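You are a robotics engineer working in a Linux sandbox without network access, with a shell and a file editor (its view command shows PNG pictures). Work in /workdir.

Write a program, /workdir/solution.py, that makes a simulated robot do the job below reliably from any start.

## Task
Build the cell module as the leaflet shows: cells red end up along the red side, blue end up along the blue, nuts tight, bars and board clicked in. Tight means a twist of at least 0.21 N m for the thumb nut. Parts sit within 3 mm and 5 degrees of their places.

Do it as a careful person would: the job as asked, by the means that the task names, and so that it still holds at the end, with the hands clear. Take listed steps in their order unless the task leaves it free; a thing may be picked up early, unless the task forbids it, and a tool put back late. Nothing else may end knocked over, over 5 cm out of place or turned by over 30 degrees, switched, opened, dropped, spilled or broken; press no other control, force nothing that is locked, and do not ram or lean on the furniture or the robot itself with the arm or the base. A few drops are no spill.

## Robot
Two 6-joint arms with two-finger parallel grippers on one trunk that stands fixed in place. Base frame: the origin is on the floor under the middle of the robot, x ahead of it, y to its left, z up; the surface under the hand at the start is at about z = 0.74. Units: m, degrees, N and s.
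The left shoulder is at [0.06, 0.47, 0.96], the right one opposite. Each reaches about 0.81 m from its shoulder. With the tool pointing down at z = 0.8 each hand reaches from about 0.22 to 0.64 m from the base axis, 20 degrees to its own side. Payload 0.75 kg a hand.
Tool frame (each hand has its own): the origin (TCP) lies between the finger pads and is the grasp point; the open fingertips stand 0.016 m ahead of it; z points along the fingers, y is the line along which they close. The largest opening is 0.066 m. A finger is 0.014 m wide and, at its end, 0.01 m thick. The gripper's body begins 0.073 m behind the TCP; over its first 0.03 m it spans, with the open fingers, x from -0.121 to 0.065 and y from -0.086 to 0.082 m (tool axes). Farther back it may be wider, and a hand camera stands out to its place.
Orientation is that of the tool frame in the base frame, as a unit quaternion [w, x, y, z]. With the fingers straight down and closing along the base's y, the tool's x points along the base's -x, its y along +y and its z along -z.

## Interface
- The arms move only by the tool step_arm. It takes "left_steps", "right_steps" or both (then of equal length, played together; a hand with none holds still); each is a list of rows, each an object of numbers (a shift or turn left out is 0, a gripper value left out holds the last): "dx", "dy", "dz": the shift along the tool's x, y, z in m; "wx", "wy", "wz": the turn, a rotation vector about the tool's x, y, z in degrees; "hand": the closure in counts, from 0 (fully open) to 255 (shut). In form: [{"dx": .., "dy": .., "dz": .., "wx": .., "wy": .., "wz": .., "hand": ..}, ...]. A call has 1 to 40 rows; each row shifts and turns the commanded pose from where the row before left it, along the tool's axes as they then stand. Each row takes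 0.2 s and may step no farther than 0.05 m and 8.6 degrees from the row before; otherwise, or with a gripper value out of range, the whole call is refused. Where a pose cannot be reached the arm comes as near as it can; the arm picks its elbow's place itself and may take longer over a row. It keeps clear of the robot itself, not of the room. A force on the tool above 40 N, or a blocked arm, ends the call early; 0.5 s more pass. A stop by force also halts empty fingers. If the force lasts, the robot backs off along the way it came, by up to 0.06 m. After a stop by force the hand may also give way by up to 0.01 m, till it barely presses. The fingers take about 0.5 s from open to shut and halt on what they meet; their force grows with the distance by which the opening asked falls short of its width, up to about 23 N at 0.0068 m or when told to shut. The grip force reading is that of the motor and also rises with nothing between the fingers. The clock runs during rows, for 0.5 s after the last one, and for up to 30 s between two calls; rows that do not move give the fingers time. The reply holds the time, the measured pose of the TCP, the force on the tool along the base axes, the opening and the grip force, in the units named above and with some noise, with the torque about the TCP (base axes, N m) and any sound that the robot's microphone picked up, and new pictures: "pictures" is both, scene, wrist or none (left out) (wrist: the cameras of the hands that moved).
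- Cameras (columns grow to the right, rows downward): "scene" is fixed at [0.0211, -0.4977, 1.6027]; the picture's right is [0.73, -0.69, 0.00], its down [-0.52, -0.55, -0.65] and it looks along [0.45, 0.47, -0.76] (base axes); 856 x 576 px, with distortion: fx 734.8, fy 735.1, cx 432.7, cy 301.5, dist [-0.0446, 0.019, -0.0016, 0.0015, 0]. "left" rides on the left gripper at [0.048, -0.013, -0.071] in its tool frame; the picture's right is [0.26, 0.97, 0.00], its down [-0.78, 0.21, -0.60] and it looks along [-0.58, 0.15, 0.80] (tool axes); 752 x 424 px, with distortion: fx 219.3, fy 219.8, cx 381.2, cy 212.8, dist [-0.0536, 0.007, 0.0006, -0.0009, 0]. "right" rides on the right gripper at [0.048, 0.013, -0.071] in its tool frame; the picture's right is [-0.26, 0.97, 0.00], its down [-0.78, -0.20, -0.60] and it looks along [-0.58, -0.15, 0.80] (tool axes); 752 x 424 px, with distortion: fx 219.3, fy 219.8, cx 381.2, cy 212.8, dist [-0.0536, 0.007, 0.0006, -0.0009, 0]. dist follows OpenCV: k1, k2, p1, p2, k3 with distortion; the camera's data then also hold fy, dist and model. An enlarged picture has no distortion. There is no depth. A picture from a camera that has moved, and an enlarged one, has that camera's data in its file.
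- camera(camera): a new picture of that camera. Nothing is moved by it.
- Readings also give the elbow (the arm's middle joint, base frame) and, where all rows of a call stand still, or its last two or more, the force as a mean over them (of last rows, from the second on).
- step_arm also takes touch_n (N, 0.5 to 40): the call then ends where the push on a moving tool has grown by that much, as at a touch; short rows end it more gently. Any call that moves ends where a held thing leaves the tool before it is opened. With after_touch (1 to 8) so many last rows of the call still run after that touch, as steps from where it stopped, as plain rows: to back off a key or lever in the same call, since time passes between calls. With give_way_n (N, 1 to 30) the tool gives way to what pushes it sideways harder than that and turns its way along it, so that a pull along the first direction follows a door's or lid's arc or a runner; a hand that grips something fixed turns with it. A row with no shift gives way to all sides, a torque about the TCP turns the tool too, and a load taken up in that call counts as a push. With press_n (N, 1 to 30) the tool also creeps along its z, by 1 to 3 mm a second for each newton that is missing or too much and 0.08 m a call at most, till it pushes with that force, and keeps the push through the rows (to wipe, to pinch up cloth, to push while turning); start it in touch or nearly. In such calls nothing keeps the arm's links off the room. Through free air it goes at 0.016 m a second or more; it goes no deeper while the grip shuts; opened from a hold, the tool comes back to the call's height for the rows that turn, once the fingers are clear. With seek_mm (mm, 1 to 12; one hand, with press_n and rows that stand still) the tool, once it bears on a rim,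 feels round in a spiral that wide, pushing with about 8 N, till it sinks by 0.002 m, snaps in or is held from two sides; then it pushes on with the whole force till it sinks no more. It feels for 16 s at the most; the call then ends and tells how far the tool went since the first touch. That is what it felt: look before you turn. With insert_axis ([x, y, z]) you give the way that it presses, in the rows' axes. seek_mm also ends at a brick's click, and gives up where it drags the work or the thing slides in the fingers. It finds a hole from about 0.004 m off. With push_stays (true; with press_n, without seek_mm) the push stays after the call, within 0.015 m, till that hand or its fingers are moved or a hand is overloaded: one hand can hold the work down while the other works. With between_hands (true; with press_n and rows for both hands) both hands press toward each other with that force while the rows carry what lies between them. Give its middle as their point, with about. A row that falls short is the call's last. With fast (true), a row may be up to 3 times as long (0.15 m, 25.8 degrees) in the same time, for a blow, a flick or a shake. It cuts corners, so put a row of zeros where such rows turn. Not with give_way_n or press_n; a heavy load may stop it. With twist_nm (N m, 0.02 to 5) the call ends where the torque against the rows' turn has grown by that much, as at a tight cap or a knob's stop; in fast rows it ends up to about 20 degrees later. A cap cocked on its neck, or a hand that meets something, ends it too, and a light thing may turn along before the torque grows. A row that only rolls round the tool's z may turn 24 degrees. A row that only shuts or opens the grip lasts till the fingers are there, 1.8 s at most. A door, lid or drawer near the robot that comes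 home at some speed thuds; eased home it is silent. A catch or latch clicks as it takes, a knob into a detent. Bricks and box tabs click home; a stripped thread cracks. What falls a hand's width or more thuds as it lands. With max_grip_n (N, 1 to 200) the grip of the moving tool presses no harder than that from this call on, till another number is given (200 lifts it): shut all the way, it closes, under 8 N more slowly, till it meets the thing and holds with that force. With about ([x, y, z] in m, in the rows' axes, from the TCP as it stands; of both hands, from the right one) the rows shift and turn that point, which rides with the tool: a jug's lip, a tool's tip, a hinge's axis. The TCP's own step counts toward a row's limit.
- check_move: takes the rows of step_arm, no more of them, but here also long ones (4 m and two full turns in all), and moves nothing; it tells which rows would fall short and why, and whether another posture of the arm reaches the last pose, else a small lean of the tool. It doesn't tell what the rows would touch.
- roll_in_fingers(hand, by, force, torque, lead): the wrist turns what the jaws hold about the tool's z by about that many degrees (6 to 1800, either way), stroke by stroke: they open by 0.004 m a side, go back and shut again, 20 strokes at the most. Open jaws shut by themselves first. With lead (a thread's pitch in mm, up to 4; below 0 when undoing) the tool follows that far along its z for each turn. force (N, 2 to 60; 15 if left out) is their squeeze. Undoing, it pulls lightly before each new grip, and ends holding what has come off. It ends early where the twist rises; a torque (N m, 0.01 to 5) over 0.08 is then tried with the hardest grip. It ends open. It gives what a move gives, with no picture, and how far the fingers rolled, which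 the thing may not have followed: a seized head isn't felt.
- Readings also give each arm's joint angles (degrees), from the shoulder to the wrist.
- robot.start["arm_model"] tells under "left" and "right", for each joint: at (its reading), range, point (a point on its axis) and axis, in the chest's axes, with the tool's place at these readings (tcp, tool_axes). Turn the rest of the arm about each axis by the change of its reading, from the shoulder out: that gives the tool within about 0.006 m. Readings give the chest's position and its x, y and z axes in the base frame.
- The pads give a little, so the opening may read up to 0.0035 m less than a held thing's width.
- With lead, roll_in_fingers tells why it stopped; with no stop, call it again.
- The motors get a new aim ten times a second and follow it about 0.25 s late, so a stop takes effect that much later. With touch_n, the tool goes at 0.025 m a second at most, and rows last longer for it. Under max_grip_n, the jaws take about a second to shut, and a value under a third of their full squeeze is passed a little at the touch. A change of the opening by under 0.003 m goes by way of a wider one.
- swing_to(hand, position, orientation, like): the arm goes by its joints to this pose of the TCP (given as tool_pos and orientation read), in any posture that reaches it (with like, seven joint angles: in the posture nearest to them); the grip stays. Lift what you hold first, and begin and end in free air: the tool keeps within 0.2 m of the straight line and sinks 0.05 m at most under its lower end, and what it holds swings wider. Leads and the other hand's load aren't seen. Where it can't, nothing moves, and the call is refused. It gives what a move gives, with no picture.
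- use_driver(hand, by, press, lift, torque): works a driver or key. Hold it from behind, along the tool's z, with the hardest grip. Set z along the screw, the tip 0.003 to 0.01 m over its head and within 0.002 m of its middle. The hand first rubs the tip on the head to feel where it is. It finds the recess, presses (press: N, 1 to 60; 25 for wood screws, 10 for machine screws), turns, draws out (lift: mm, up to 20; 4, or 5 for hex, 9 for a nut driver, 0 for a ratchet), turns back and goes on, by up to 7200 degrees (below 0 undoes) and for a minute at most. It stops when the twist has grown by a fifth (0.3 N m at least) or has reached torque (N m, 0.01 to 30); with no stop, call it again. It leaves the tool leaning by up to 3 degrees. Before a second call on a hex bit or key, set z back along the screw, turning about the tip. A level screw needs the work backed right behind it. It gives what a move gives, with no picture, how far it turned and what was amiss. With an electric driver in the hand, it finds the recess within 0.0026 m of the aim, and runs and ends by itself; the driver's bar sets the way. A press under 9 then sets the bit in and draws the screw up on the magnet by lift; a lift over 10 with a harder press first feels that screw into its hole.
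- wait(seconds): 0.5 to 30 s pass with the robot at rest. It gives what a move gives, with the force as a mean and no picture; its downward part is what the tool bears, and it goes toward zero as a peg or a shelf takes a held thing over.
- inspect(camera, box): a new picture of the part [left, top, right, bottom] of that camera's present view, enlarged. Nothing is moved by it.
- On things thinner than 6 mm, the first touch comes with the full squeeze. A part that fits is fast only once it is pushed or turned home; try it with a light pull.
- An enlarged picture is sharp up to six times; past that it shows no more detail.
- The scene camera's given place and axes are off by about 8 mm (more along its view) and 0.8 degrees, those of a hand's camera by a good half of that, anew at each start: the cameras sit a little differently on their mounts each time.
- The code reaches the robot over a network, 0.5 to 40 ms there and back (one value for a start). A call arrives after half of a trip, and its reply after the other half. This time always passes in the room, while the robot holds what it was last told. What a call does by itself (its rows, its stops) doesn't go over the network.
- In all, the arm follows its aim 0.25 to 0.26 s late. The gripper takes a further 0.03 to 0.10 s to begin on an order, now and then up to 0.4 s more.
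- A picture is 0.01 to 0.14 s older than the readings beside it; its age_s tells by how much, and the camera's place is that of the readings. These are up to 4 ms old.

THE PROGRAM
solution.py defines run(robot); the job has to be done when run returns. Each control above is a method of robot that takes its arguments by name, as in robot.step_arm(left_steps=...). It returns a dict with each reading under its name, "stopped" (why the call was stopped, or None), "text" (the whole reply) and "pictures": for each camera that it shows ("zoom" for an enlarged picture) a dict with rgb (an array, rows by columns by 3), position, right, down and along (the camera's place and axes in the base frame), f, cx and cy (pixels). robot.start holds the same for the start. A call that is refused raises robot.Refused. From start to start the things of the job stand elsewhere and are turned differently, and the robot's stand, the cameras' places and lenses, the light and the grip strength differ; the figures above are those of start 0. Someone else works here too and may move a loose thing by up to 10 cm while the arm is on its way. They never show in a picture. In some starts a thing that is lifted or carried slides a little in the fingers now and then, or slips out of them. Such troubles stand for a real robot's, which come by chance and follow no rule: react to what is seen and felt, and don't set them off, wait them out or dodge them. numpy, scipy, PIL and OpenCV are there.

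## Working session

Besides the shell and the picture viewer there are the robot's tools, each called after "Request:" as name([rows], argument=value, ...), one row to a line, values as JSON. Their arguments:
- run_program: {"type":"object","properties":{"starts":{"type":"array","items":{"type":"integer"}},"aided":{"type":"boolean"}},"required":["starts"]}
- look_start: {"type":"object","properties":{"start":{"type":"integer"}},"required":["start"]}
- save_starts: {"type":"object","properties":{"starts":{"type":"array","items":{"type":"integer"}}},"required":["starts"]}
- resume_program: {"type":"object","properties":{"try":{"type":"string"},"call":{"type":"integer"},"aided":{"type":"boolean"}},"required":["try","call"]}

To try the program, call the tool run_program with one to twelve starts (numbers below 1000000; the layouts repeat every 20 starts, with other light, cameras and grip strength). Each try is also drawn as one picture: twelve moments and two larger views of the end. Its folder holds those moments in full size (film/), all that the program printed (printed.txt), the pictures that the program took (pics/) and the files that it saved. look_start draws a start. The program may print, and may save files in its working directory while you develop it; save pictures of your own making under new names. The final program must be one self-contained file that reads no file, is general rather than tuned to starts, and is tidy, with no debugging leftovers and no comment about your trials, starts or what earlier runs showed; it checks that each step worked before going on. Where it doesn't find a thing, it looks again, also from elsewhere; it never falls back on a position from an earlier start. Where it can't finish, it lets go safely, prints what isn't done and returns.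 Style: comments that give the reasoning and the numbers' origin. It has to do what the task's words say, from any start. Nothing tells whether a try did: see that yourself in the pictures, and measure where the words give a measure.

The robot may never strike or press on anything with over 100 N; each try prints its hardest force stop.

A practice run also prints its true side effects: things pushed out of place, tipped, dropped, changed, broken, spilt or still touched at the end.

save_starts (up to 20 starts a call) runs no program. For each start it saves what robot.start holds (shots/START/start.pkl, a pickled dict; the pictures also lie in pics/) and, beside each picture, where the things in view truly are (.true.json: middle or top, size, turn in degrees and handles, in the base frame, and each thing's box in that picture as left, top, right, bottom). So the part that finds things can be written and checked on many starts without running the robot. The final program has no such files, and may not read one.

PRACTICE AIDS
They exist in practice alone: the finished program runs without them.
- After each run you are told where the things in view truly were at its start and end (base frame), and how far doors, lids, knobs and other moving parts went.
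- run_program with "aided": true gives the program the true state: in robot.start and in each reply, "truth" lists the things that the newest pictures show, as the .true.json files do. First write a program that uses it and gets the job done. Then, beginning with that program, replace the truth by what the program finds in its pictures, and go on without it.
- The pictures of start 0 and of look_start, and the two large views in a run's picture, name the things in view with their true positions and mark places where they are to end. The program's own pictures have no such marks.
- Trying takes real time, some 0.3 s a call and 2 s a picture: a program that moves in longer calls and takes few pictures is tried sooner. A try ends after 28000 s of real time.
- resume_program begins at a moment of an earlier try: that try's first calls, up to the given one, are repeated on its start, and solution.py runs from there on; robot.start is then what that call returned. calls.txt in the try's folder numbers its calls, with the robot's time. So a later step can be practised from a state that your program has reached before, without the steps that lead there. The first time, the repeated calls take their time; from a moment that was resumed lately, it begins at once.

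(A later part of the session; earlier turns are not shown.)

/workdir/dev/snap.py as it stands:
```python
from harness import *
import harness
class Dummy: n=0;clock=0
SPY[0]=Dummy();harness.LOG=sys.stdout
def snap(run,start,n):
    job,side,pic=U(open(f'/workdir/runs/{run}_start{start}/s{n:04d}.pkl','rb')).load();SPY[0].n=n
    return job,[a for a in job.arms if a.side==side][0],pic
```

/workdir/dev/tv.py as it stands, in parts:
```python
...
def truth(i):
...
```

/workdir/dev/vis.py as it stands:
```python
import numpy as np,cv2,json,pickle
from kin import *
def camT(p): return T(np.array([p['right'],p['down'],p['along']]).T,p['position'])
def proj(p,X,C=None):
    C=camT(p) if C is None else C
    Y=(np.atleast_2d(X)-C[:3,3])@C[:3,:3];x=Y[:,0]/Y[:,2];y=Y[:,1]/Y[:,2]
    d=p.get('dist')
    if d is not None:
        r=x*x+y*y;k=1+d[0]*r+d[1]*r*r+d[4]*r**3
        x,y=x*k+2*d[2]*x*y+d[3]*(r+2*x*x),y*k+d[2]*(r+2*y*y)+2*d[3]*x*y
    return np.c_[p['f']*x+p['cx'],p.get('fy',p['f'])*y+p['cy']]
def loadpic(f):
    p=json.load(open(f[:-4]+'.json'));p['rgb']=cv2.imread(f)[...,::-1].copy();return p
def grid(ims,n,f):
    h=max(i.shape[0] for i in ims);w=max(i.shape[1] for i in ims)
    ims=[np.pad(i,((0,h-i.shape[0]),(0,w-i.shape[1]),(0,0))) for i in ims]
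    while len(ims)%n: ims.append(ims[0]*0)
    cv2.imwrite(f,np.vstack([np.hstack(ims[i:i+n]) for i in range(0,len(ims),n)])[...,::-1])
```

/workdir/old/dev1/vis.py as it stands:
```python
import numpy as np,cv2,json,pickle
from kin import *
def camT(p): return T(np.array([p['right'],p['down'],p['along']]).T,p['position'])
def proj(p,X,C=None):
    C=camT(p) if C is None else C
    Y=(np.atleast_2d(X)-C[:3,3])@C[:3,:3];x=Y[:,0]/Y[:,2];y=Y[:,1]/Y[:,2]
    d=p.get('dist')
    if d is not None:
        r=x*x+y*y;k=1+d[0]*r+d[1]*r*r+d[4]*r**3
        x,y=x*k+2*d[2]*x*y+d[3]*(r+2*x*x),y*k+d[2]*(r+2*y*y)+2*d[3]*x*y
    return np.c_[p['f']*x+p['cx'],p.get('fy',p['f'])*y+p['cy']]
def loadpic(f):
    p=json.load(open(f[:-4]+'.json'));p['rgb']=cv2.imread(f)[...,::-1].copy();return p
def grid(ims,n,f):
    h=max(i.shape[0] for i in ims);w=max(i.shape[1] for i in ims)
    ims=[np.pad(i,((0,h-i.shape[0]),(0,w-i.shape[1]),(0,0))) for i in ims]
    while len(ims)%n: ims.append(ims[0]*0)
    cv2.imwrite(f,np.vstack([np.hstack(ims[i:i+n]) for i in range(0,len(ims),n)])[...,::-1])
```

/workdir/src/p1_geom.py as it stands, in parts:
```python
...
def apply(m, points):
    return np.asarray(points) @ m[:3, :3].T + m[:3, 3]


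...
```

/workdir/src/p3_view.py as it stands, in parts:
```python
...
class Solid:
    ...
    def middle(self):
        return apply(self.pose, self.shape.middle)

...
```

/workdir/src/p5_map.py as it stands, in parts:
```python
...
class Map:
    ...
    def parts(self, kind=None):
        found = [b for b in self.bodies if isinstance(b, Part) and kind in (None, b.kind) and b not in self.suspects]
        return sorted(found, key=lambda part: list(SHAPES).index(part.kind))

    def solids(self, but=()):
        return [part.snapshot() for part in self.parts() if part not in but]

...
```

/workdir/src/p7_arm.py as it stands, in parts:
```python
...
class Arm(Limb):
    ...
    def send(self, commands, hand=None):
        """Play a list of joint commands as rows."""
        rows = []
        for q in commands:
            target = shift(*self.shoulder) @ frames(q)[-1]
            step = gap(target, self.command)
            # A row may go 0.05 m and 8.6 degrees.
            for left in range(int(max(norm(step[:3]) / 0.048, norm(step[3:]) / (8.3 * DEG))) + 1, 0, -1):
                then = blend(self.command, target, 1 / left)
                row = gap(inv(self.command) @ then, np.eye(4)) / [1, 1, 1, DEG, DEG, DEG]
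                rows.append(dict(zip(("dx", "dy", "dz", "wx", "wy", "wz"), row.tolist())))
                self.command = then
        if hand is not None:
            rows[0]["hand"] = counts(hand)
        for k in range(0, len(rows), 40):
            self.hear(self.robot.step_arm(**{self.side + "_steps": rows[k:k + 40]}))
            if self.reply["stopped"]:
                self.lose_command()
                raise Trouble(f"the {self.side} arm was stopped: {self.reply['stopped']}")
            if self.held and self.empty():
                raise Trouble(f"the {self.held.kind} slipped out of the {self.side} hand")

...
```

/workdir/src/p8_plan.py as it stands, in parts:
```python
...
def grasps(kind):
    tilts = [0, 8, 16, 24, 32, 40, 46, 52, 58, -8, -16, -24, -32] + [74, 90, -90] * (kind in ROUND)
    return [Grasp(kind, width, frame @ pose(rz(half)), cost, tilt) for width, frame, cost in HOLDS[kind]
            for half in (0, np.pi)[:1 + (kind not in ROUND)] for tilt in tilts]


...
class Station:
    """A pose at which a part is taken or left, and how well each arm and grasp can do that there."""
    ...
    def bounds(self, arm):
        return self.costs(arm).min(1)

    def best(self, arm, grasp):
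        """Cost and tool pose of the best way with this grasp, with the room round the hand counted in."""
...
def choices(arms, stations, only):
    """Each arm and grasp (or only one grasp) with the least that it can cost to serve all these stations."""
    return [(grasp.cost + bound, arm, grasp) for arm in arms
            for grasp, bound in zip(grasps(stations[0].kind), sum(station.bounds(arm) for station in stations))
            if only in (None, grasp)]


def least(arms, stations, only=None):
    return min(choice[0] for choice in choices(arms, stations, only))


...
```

```bash
cd /workdir; awk '/#42 /{f=1} /#111 /{f=0} f' runs/020_start6/spy.txt | cut -c1-120 | awk '/goal/{print prev, $0; prev=""; next} {if(prev!="")print prev; prev=$0}' | sed 's/step_arm//; s/  */ /g' | cut -c1-150
```

```text
 #42 t=120 r 3 [0.4404, -0.127, 0.8055] F [0.4, 0.2, 3.1] w 0.0246 
 #43 t=121 r 1 [0.4418, -0.1267, 0.8033] F [-10.4, -9.3, 2.5] w 0.0246 goal 17.6 [-1.4 0.1 18.4|0.0 0.2 0.2]
 #44 t=122 r 1 [0.4425, -0.1282, 0.8006] F [1.5, 1.2, 3.3] w 0.0246 goal 14.6 [0.3 1.1 15.6|0.4 0.0 0.2]
 #45 t=123 r 1 [0.4434, -0.1277, 0.7992] F [-3.4, -3.2, 4.5] w 0.0246 goal 11.6 [-0.4 1.9 14.2|0.4 0.2 -0.4]
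 #46 t=124 r 1 [0.4437, -0.1273, 0.7989] F [4.8, 3.3, 10.7] w 0.0246 goal 8.6 [-1.0 2.2 13.9|0.3 0.4 -0.1]
 #47 t=124 r 2 [0.4435, -0.1273, 0.7989] F [-2.6, -2.3, 6.4] w 0.0246 
 #48 t=125 r 1 [0.4433, -0.1277, 0.7992] F [3.5, 3.3, -2.7] w 0.0246 
 #50 t=128 r 8 [0.4416, -0.1277, 0.8212] F [2.4, 2.4, -10.3] w 0.0246 
 #51 t=130 r 4 [0.443, -0.1287, 0.8133] F [-1.5, -0.5, 2.2] w 0.0246 
 #53 t=132 r 3 [0.4427, -0.1288, 0.8048] F [1.8, 1.1, 2.9] w 0.0246 
 #54 t=132 r 1 [0.4429, -0.1289, 0.802] F [-10.3, -9.6, 2.1] w 0.0246 goal 17.0 [0.8 1.2 17.2|0.1 0.0 -0.1]
 #55 t=133 r 1 [0.4429, -0.1275, 0.7989] F [0.2, -1.5, 4.1] w 0.0246 goal 14.0 [-0.6 1.3 14.1|0.3 0.2 -0.4]
 #56 t=134 r 1 [0.4429, -0.1275, 0.7988] F [-2.1, -2.8, 8.2] w 0.0246 goal 11.0 [-0.7 1.2 14.0|0.2 0.2 -0.2]
 #57 t=135 r 1 [0.4432, -0.1273, 0.7988] F [-2.2, -2.1, 11.7] w 0.0246 goal 8.0 [-1.0 1.6 14.0|0.3 0.3 -0.2]
 #58 t=136 r 2 [0.443, -0.1273, 0.7988] F [-1.3, -0.4, 6.6] w 0.0246 
 #59 t=137 r 1 [0.4426, -0.1278, 0.7989] F [-4.4, -3.3, -2.2] w 0.0246 
 #61 t=140 r 8 [0.4406, -0.1282, 0.8213] F [2.3, 0.6, -10.0] w 0.0246 
 #62 t=141 r 4 [0.4403, -0.1283, 0.8117] F [-2.8, -1.8, 1.5] w 0.0246 
 #64 t=143 r 3 [0.4384, -0.13, 0.803] F [-6.7, -5.8, 2.2] w 0.0246 
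 #65 t=144 r 1 [0.4432, -0.1276, 0.8006] F [-10.4, -9.3, 2.0] w 0.0246 goal 15.5 [-0.2 1.5 16.0|0.4 -0.3 -0.2]
 #66 t=144 r 1 [0.4434, -0.1266, 0.7991] F [0.4, 0.4, 4.7] w 0.0246 goal 12.5 [-1.4 1.7 14.5|0.4 0.0 -0.2]
 #67 t=145 r 1 [0.4437, -0.1262, 0.7989] F [-2.0, -1.4, 9.9] w 0.0246 goal 9.5 [-1.9 1.9 14.3|0.3 0.1 -0.2]
 #68 t=146 r 2 [0.4437, -0.1262, 0.799] F [1.0, 0.4, 6.8] w 0.0246 
 #69 t=147 r 1 [0.4454, -0.1249, 0.8007] F [-8.0, -7.2, -2.1] w 0.0246 
 #71 t=150 r 8 [0.442, -0.1264, 0.8226] F [2.3, 2.4, -9.9] w 0.0246 
 #72 t=151 r 4 [0.4416, -0.1267, 0.8132] F [-1.3, 0.0, 2.4] w 0.0246 
 #74 t=153 r 3 [0.4429, -0.1266, 0.8059] F [1.4, 2.2, 2.5] w 0.0246 
 #75 t=154 r 1 [0.4425, -0.1288, 0.8025] F [3.5, 1.3, 1.5] w 0.0246 goal 17.9 [0.6 0.8 17.5|0.3 -0.0 0.2]
 #76 t=154 r 1 [0.4428, -0.1282, 0.8005] F [-9.1, -7.0, 2.1] w 0.0246 goal 14.9 [0.0 1.1 15.5|0.3 -0.0 -0.2]
 #77 t=155 r 1 [0.4428, -0.1274, 0.799] F [-6.1, -4.1, 5.8] w 0.0246 goal 11.9 [-1.0 1.0 14.0|0.1 0.3 -0.2]
 #78 t=156 r 1 [0.4428, -0.1273, 0.7988] F [-0.7, 0.0, 8.6] w 0.0246 goal 8.9 [-1.1 1.0 13.8|0.1 0.3 -0.2]
 #79 t=157 r 2 [0.4428, -0.1272, 0.7988] F [4.8, 3.2, 9.8] w 0.0246 
 #80 t=158 r 1 [0.4427, -0.1272, 0.799] F [4.6, 3.6, -3.2] w 0.0246 
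 #82 t=161 r 8 [0.4405, -0.1272, 0.8225] F [1.6, 0.6, -9.6] w 0.0246 
 #83 t=162 r 4 [0.4416, -0.1273, 0.813] F [-1.6, -0.9, 1.1] w 0.0246 
 #85 t=164 r 3 [0.4413, -0.1277, 0.8045] F [0.5, 2.6, 2.9] w 0.0246 
 #86 t=164 r 1 [0.4419, -0.1291, 0.8007] F [-2.7, -2.8, 2.4] w 0.0246 goal 16.9 [0.7 -0.2 16.0|-0.1 -0.1 -0.1]
 #87 t=165 r 1 [0.4424, -0.129, 0.7991] F [3.2, 2.2, 4.3] w 0.0246 goal 13.9 [0.5 0.5 14.4|0.0 0.1 -0.1]
 #88 t=166 r 1 [0.4428, -0.1286, 0.7988] F [0.9, 0.4, 7.6] w 0.0246 goal 10.9 [-0.0 1.0 14.1|0.2 0.2 -0.1]
 #89 t=167 r 2 [0.4427, -0.1285, 0.7987] F [4.6, 3.0, 9.0] w 0.0246 
 #90 t=168 r 1 [0.4427, -0.1285, 0.7988] F [11.1, 9.4, -1.6] w 0.0246 
 #92 t=170 r 8 [0.4411, -0.1284, 0.821] F [2.1, 1.6, -9.6] w 0.0246 
 #93 t=172 r 4 [0.4427, -0.1279, 0.8134] F [0.7, 0.7, 2.3] w 0.0246 
 #95 t=174 r 3 [0.4416, -0.1276, 0.8047] F [1.2, 1.3, 3.5] w 0.0246 
 #96 t=174 r 1 [0.4417, -0.1277, 0.8027] F [0.7, 1.5, 3.2] w 0.0246 goal 17.1 [-0.7 -0.4 18.1|0.0 0.2 0.3]
 #97 t=175 r 1 [0.4427, -0.1288, 0.7992] F [-5.2, -5.1, 2.4] w 0.0246 goal 14.1 [0.6 1.0 14.5|0.4 -0.1 -0.2]
 #98 t=176 r 1 [0.444, -0.1275, 0.7989] F [-4.4, -3.3, 4.0] w 0.0246 goal 11.1 [-0.9 2.3 14.2|0.5 0.2 -0.2]
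 #99 t=177 r 2 [0.4439, -0.1274, 0.7988] F [4.7, 4.7, 6.4] w 0.0246 
 #100 t=178 r 1 [0.4445, -0.1271, 0.8003] F [1.6, 0.3, -1.7] w 0.0246 
 #102 t=181 r 8 [0.4409, -0.128, 0.8207] F [1.7, 1.6, -10.5] w 0.0246 
 #103 t=182 r 4 [0.4418, -0.1278, 0.814] F [1.3, 1.5, 2.5] w 0.0246 
 #105 t=184 r 3 [0.4417, -0.1281, 0.8052] F [0.9, 0.4, 3.3] w 0.0246 
 #106 t=185 r 1 [0.4418, -0.1283, 0.8018] F [-10.7, -9.1, 1.0] w 0.0246 goal 17.6 [-0.2 -0.2 17.2|0.0 -0.1 -0.1]
 #107 t=185 r 1 [0.4424, -0.1284, 0.7998] F [1.6, 1.6, 2.3] w 0.0246 goal 14.6 [-0.2 0.5 15.1|0.2 0.1 -0.2]
 #108 t=186 r 1 [0.4426, -0.1284, 0.7991] F [1.0, 0.6, 6.5] w 0.0246 goal 11.6 [-0.2 0.8 14.4|0.3 0.2 -0.2]
 #109 t=187 r 1 [0.444, -0.127, 0.7987] F [-8.5, -9.0, 7.7] w 0.0246 goal 8.6 [-1.9 2.1 14.0|0.2 0.4 -0.2]
```

```bash
cd /workdir; for s in 3 6; do echo == $s; dev/L 020 $s 200 | tail -22; done; tail -12 runs/020_start13/spy.txt | cut -c1-150
```

```text
== 3
475 t=874 seen [1.1 -1.2 2.0|-0.8 -2.1 -0.0]
479 t=878 left [0.8 -0.9 0.4|-0.3 -1.0 -0.0] verdict 3 0
479 t=878 fetch top right 0 cost 0.446 (405.3 -469.5 755.9)
488 t=895 took top [0.1 -0.5 -0.6|0.1 -0.0 0.2] 0.0139
   look#490 1 top=0.81/0.87/0.4 
490 t=897 deliver right 0 0.1171 inf
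   look#494 3 top=0.85/0.85/0.4 
507 t=928 TROUBLE the module wasn't where it had been seen
508 t=929 deliver right 0 0.1171 inf
   look#511 3 top=0.83/0.86/0.4 red bar=0.46/0.95/0.3 
524 t=956 TROUBLE the module wasn't where it had been seen
525 t=957 deliver right 0 0.1171 inf
   look#528 3 top=0.85/0.86/0.4 red bar=0.65/0.93/0.3 
541 t=984 TROUBLE the module wasn't where it had been seen
542 t=985 deliver right 0 0.1171 inf
   look#545 3 top=0.87/0.87/0.4 red bar=0.55/0.94/0.3 
558 t=1012 TROUBLE the module wasn't where it had been seen
559 t=1013 deliver right 0 0.1171 inf
   look#562 3 top=0.87/0.89/0.4 red bar=0.57/0.96/0.3 
575 t=1040 TROUBLE the module wasn't where it had been seen
STOPPED the module wasn't where it had been seen
END ['top holder', 'nuts', 'bars', 'board'] 0 cpu 171
== 6
576 t=949 seen [2.0 -1.1 1.4|-1.3 -1.5 0.2]
580 t=954 left [0.9 -0.7 0.2|-0.3 -0.8 -0.0] verdict 3 0
580 t=954 fetch top right 0 cost 0.2259 (323.3 -326.3 755.9)
589 t=970 took top [-0.4 -0.2 -0.2|-0.2 -0.2 -0.1] 0.0138
   look#591 3 top=0.81/0.80/0.5 
591 t=972 deliver right 0 0.1397 inf
   look#595 4 top=0.72/0.79/0.5 
608 t=1003 TROUBLE the module wasn't where it had been seen
609 t=1004 deliver right 0 0.1397 inf
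   look#612 4 top=0.74/0.80/0.5 
625 t=1030 TROUBLE the module wasn't where it had been seen
626 t=1031 deliver right 0 0.1397 inf
   look#629 4 top=0.73/0.79/0.5 
642 t=1056 TROUBLE the module wasn't where it had been seen
643 t=1057 deliver right 0 0.1397 inf
   look#646 4 top=0.74/0.79/0.5 
659 t=1083 TROUBLE the module wasn't where it had been seen
660 t=1084 deliver right 0 0.1397 inf
   look#663 4 top=0.73/0.81/0.5 
676 t=1110 TROUBLE the module wasn't where it had been seen
STOPPED the module wasn't where it had been seen
END ['top holder', 'nuts', 'bars', 'board'] 0 cpu 176
      goal 1.9 [0.1 0.7 2.6|0.1 0.1 0.1]
  #1599 t=2322 step_arm l 1  [0.3823, 0.0806, 0.8559] F [7.0, -8.1, 6.0] w 0.0116 
      goal -1.1 [0.0 1.4 2.5|0.2 0.0 0.1]
  #1600 t=2324 step_arm l 3  [0.3824, 0.0805, 0.8559] F [4.4, -5.2, 6.3] w 0.0116 
  #1601 t=2325 step_arm l 5  [0.3824, 0.0806, 0.8558] F [2.0, -2.5, 18.7] w 0.0116 
  #1602 t=2327 step_arm l 8  [0.3823, 0.0807, 0.8558] F [-6.0, 6.1, 22.7] w 0.0116 
  #1603 t=2328 step_arm l 1  [0.3824, 0.0805, 0.8559] F [9.9, -11.8, 1.9] w 0.0116 
  #1605 t=2332 step_arm l 9  [0.381, 0.082, 0.8799] F [-0.1, 0.1, -8.5] w 0.0116 
  #1606 t=2333 step_arm l 4  [0.3815, 0.081, 0.8722] F [2.1, -2.4, 5.2] w 0.0116 
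  #1607 t=2334 step_arm l 1  [0.3814, 0.0811, 0.872] F [0.6, -2.2, 4.0] w 0.0116 
  #1608 t=2336 step_arm l 5  [0.3805, 0.0835, 0.9501] F [0.9, -0.4, -7.5] w 0.0116 
  #1609 t=2344 step_arm l 29  [0.254, 0.4177, 1.0139] F [6.3, -2.5, 4.2] w 0.0116 
```

```bash
cd /workdir; cat > dev/n2.py <<'E'
from snap import *
for st,n in((13,1604),(3,562)):
    job,arm,pic=snap('020',st,n)
    print(arm.held.kind,arm.grasp.tilt,[(p.kind,np.round(p.middle,3)) for p in job.world.parts() if p.parent is None])
    others=job.world.solids(but=[arm.held])
    spots=[Station(arm.held.kind,where,others) for rest,_,_ in RESTS[arm.held.kind] for where in job.spots(arm.held,rest)]
    print(len(spots),sorted(least([arm],[s],arm.grasp) for s in spots)[:5])
    spots.sort(key=lambda spot: least([arm], [spot], arm.grasp))
    print([s.best(arm,arm.grasp)[0] for s in spots[:20]])
E
cd dev; python n2.py
```

```text
red bar 0 [('holder', array([0.396, 0.066, 0.788])), ('rack', array([0.437, 0.253, 0.751])), ('leaflet', array([ 0.814, -0.071,  0.871])), ('board', array([ 0.612, -0.039,  0.763])), ('stand', array([ 0.612, -0.039,  0.747]))]
960 [np.float64(inf), np.float64(inf), np.float64(inf), np.float64(inf), np.float64(inf)]
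[inf, inf, inf, inf, inf, inf, inf, inf, inf, inf, inf, inf, inf, inf, inf, inf, inf, inf, inf, inf]
top 0 [('holder', array([ 0.381, -0.178,  0.789])), ('rack', array([0.395, 0.102, 0.751])), ('leaflet', array([ 0.764, -0.02 ,  0.871])), ('red bar', array([ 0.591, -0.434,  0.755])), ('blue bar', array([ 0.437, -0.306,  0.755])), ('board', array([ 0.609, -0.184,  0.764])), ('stand', array([ 0.609, -0.184,  0.747])), ('nut', array([ 0.536, -0.159,  0.749])), ('nut', array([ 0.644, -0.336,  0.749]))]
276 [np.float64(inf), np.float64(inf), np.float64(inf), np.float64(inf), np.float64(inf)]
[inf, inf, inf, inf, inf, inf, inf, inf, inf, inf, inf, inf, inf, inf, inf, inf, inf, inf, inf, inf]
```

```bash
cd /workdir; cat >> dev/n2.py <<'E'
s=spots[0];print(s.where,s.bounds(arm),grasps(arm.held.kind).index(arm.grasp),[np.isfinite(s.bounds(arm)).sum() for s in spots][::10])
print(choices([arm],[s],arm.grasp))
E
cd dev; python n2.py | tail -14
```

```text
red bar 0 [('holder', array([0.396, 0.066, 0.788])), ('rack', array([0.437, 0.253, 0.751])), ('leaflet', array([ 0.814, -0.071,  0.871])), ('board', array([ 0.612, -0.039,  0.763])), ('stand', array([ 0.612, -0.039,  0.747]))]
960 [np.float64(inf), np.float64(inf), np.float64(inf), np.float64(inf), np.float64(inf)]
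[inf, inf, inf, inf, inf, inf, inf, inf, inf, inf, inf, inf, inf, inf, inf, inf, inf, inf, inf, inf]
top 0 [('holder', array([ 0.381, -0.178,  0.789])), ('rack', array([0.395, 0.102, 0.751])), ('leaflet', array([ 0.764, -0.02 ,  0.871])), ('red bar', array([ 0.591, -0.434,  0.755])), ('blue bar', array([ 0.437, -0.306,  0.755])), ('board', array([ 0.609, -0.184,  0.764])), ('stand', array([ 0.609, -0.184,  0.747])), ('nut', array([ 0.536, -0.159,  0.749])), ('nut', array([ 0.644, -0.336,  0.749]))]
276 [np.float64(inf), np.float64(inf), np.float64(inf), np.float64(inf), np.float64(inf)]
[inf, inf, inf, inf, inf, inf, inf, inf, inf, inf, inf, inf, inf, inf, inf, inf, inf, inf, inf, inf]
[[1.   0.   0.   0.34]
 [0.   1.   0.   0.33]
 [0.   0.   1.   0.74]
 [0.   0.   0.   1.  ]] [inf inf inf inf inf inf inf inf inf inf inf inf inf inf inf inf inf inf inf inf inf inf inf inf inf inf inf inf inf inf inf inf inf inf inf inf inf inf inf inf inf inf inf inf inf inf inf inf inf
 inf inf inf] 13 [np.int64(0), np.int64(0), np.int64(0), np.int64(0), np.int64(0), np.int64(0), np.int64(0), np.int64(0), np.int64(0), np.int64(0), np.int64(0), np.int64(0), np.int64(0), np.int64(0), np.int64(0), np.int64(0), np.int64(0), np.int64(0), np.int64(0), np.int64(0), np.int64(8), np.int64(3), np.int64(4), np.int64(0), np.int64(0), np.int64(0), np.int64(0), np.int64(0)]
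[(np.float64(inf), <core.Arm object at 0x7f22c85429e0>, <core.Grasp object at 0x7f22c8308e50>)]
```

```bash
cd /workdir; cat > dev/n2.py <<'E'
from snap import *
job,arm,pic=snap('020',13,1604)
print(arm.side,arm.held.kind,arm.grasp.kind,grasps(arm.held.kind).index(arm.grasp),arm.grasp.cost)
others=job.world.solids(but=[arm.held])
spots=[Station(arm.held.kind,where,others) for rest,_,_ in RESTS[arm.held.kind] for where in job.spots(arm.held,rest)]
g=grasps(arm.held.kind).index(arm.grasp)
print(sorted(s.bounds(arm)[g] for s in spots)[:5])
print(sorted(set(tuple(s.where[:2,3].round(2)) for s in spots)))
E
cd dev; python n2.py | tail -14 | sed 's/np.float64//g'
```

```text
left red bar red bar 78 0.0
[(inf), (inf), (inf), (inf), (inf)]
[((0.34), (-0.36)), ((0.34), (-0.33)), ((0.34), (-0.3)), ((0.34), (-0.27)), ((0.34), (-0.24)), ((0.34), (-0.21)), ((0.34), (-0.18)), ((0.34), (-0.15)), ((0.34), (-0.12)), ((0.37), (-0.36)), ((0.37), (-0.33)), ((0.37), (-0.3)), ((0.37), (-0.27)), ((0.37), (-0.24)), ((0.37), (-0.21)), ((0.37), (-0.18)), ((0.37), (-0.15)), ((0.37), (-0.12)), ((0.37), (-0.09)), ((0.4), (-0.36)), ((0.4), (-0.33)), ((0.4), (-0.3)), ((0.4), (-0.27)), ((0.4), (-0.24)), ((0.4), (-0.21)), ((0.4), (-0.18)), ((0.4), (-0.15)), ((0.4), (-0.12)), ((0.4), (-0.09)), ((0.43), (-0.36)), ((0.43), (-0.33)), ((0.43), (-0.3)), ((0.43), (-0.27)), ((0.43), (-0.24)), ((0.43), (-0.21)), ((0.43), (-0.18)), ((0.43), (-0.15)), ((0.43), (-0.12)), ((0.43), (-0.09)), ((0.43), (-0.06)), ((0.46), (-0.36)), ((0.46), (-0.33)), ((0.46), (-0.3)), ((0.46), (-0.27)), ((0.46), (-0.24)), ((0.46), (-0.21)), ((0.46), (-0.18)), ((0.46), (-0.15)), ((0.46), (-0.12)), ((0.46), (-0.09)), ((0.46), (-0.06)), ((0.49), (-0.36)), ((0.49), (-0.33)), ((0.49), (-0.3)), ((0.49), (-0.27)), ((0.49), (-0.24)), ((0.49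), (-0.21)), ((0.49), (-0.18)), ((0.49), (-0.15)), ((0.49), (-0.12)), ((0.49), (-0.09)), ((0.49), (-0.06)), ((0.49), (-0.03)), ((0.52), (-0.36)), ((0.52), (-0.33)), ((0.52), (-0.3)), ((0.52), (-0.27)), ((0.52), (-0.24)), ((0.52), (-0.21)), ((0.52), (-0.18)), ((0.52), (-0.15)), ((0.52), (-0.12)), ((0.55), (-0.36)), ((0.55), (-0.33)), ((0.55), (-0.3)), ((0.55), (-0.27)), ((0.55), (-0.24)), ((0.55), (-0.21)), ((0.55), (-0.18)), ((0.55), (-0.15))]
```

```bash
cd /workdir; cat dev/tv.py | head -40; cat > dev/n3.py <<'E'
from tv import *
P=np.concatenate([apply(p.pose,p.shape.points) for i in range(20) for p in truth(i) if p.kind!='leaflet'])
print(P.min(0),P.max(0))
for i in range(20):
    P=np.concatenate([apply(p.pose,p.shape.points) for p in truth(i) if p.kind!='leaflet']);print(i,P.min(0)[:2].round(2),P.max(0)[:2].round(2),[p.middle.round(2) for p in truth(i) if p.kind in('leaflet','holder')])
from vis import grid
grid([cv2.imread(f'/workdir/shots/{i}/pics/000_scene.png')[...,::-1] for i in (3,6,11,13)],2,'/workdir/v/a.png')
E
cd dev; python n3.py
```

```text
import sys;sys.path.insert(0,'/workdir/dev')
import pickle,json,time,copy
import core
from core import *
from vis import grid,loadpic
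import kin
NAME={'black cell holder':'holder','round cell':'cell','cooling strip':'strip','white top holder':'top','thumb nut':'nut','red collector bar':'red bar','blue collector bar':'blue bar','green monitor board':'board','cell rack':'rack'}
def truth(i):
    Th=json.load(open(f'/workdir/shots/{i%20}/pics/000_scene.true.json'))['things'];P=[]
    for t in Th:
        k=NAME.get(t['name'])
        if k: P.append(Part(k,pose(rz(t['yaw']*DEG),[*t['centre'][:2],t['foot_top_z'][0]])))
        if k=='board': P.append(Part('stand',P[-1].pose@shift(0,0,-.006)))
    r=[p for p in P if p.kind=='cell' and p.pose[2,3]>.743]
    R=r[0].pose[:3,:3];u=np.array([p.pose[:3,3] for p in r])@R
    if not any(p.kind=='rack' for p in P):
        x=u[:,0].min()+.075 if np.ptp(u[:,0])>.14 else u[:,0].min()+(.075 if np.ptp(u[:,0])>.09 else .025)
        P.append(Part('rack',pose(R,R@[x,u[:,1].min()+.0275,.74])))
    return P
def marks(o):
    if not len(o.points) or not hasattr(o,'weights'): return np.zeros((0,3))
    m=o.misses()[0]
    return np.c_[o.view.project(apply(o.solid.pose,o.points)),np.where(o.weights>0,np.where(abs(m)<1.5,0,1),2)]
def draw(view,M,scale=1):
    im=view.rgb.copy();im[view.free==0]=im[view.free==0]//2+(60,0,0)
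    if scale!=1: im=cv2.resize(im,None,fx=scale,fy=scale,interpolation=cv2.INTER_CUBIC)
    for m in M:
        for x,y,c in m: cv2.circle(im,(int(((x+.5)*scale-.5)*16),int(((y+.5)*scale-.5)*16)),12,[(0,255,0),(255,255,0),(255,0,255)][int(c)],-1,cv2.LINE_AA,4)
    return im
def compare(parts,T):
    out=[];A=[];B=[]
    for p in parts:
        c=[t for t in T if t.kind==p.kind]
        if c:
            t=min(c,key=lambda t:norm(t.pose[:2,3]-p.pose[:2,3]));out.append((p,t))
            if norm(t.pose[:2,3]-p.pose[:2,3])<.04 and p.kind not in('rack','stand'): A.append(complex(*p.pose[:2,3]));B.append(complex(*t.pose[:2,3]))
    A,B=np.array(A),np.array(B);r=np.sum((B-B.mean())*np.conj(A-A.mean()));r/=abs(r)+1e-20
    return ' '.join('%s:%.1f'%(p.kind,1e3*abs((complex(*p.pose[:2,3])-A.mean())*r+B.mean()-complex(*t.pose[:2,3]))) for p,t in out)+' | gauge %.1fmm %.2fdeg'%(1e3*abs(A.mean()-B.mean()),np.angle(r)/DEG)
[ 0.2294 -0.5583  0.74  ] [0.7082 0.4583 0.836 ]
0 [ 0.3  -0.46] [0.61 0.39] [array([ 0.36, -0.04,  0.79])]
1 [ 0.26 -0.34] [0.61 0.46] [array([0.33, 0.05, 0.79])]
2 [ 0.37 -0.46] [0.7 0.3] [array([ 0.44, -0.09,  0.79])]
3 [ 0.29 -0.54] [0.66 0.32] [array([ 0.38, -0.17,  0.79])]
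4 [ 0.3  -0.41] [0.67 0.4 ] [array([0.4 , 0.06, 0.79])]
5 [ 0.28 -0.39] [0.64 0.23] [array([ 0.37, -0.1 ,  0.79])]
6 [ 0.28 -0.45] [0.67 0.28] [array([ 0.44, -0.13,  0.79])]
7 [ 0.28 -0.56] [0.61 0.25] [array([ 0.38, -0.09,  0.79])]
8 [ 0.3  -0.52] [0.65 0.32] [array([ 0.41, -0.07,  0.79])]
9 [ 0.23 -0.44] [0.59 0.32] [array([ 0.31, -0.07,  0.79])]
10 [ 0.29 -0.44] [0.66 0.27] [array([ 0.38, -0.11,  0.79])]
11 [ 0.29 -0.42] [0.71 0.31] [array([ 0.4 , -0.06,  0.79])]
12 [ 0.24 -0.4 ] [0.65 0.32] [array([ 0.32, -0.11,  0.79])]
13 [ 0.29 -0.39] [0.68 0.4 ] [array([0.39, 0.06, 0.79])]
14 [ 0.29 -0.49] [0.67 0.37] [array([ 0.38, -0.07,  0.79])]
15 [ 0.24 -0.4 ] [0.66 0.31] [array([ 0.33, -0.05,  0.79])]
16 [ 0.29 -0.41] [0.65 0.37] [array([ 0.33, -0.05,  0.79])]
17 [ 0.24 -0.47] [0.58 0.26] [array([ 0.34, -0.12,  0.79])]
18 [ 0.29 -0.42] [0.65 0.26] [array([ 0.38, -0.14,  0.79])]
19 [ 0.26 -0.4 ] [0.64 0.37] [array([ 0.36, -0.09,  0.79])]
```

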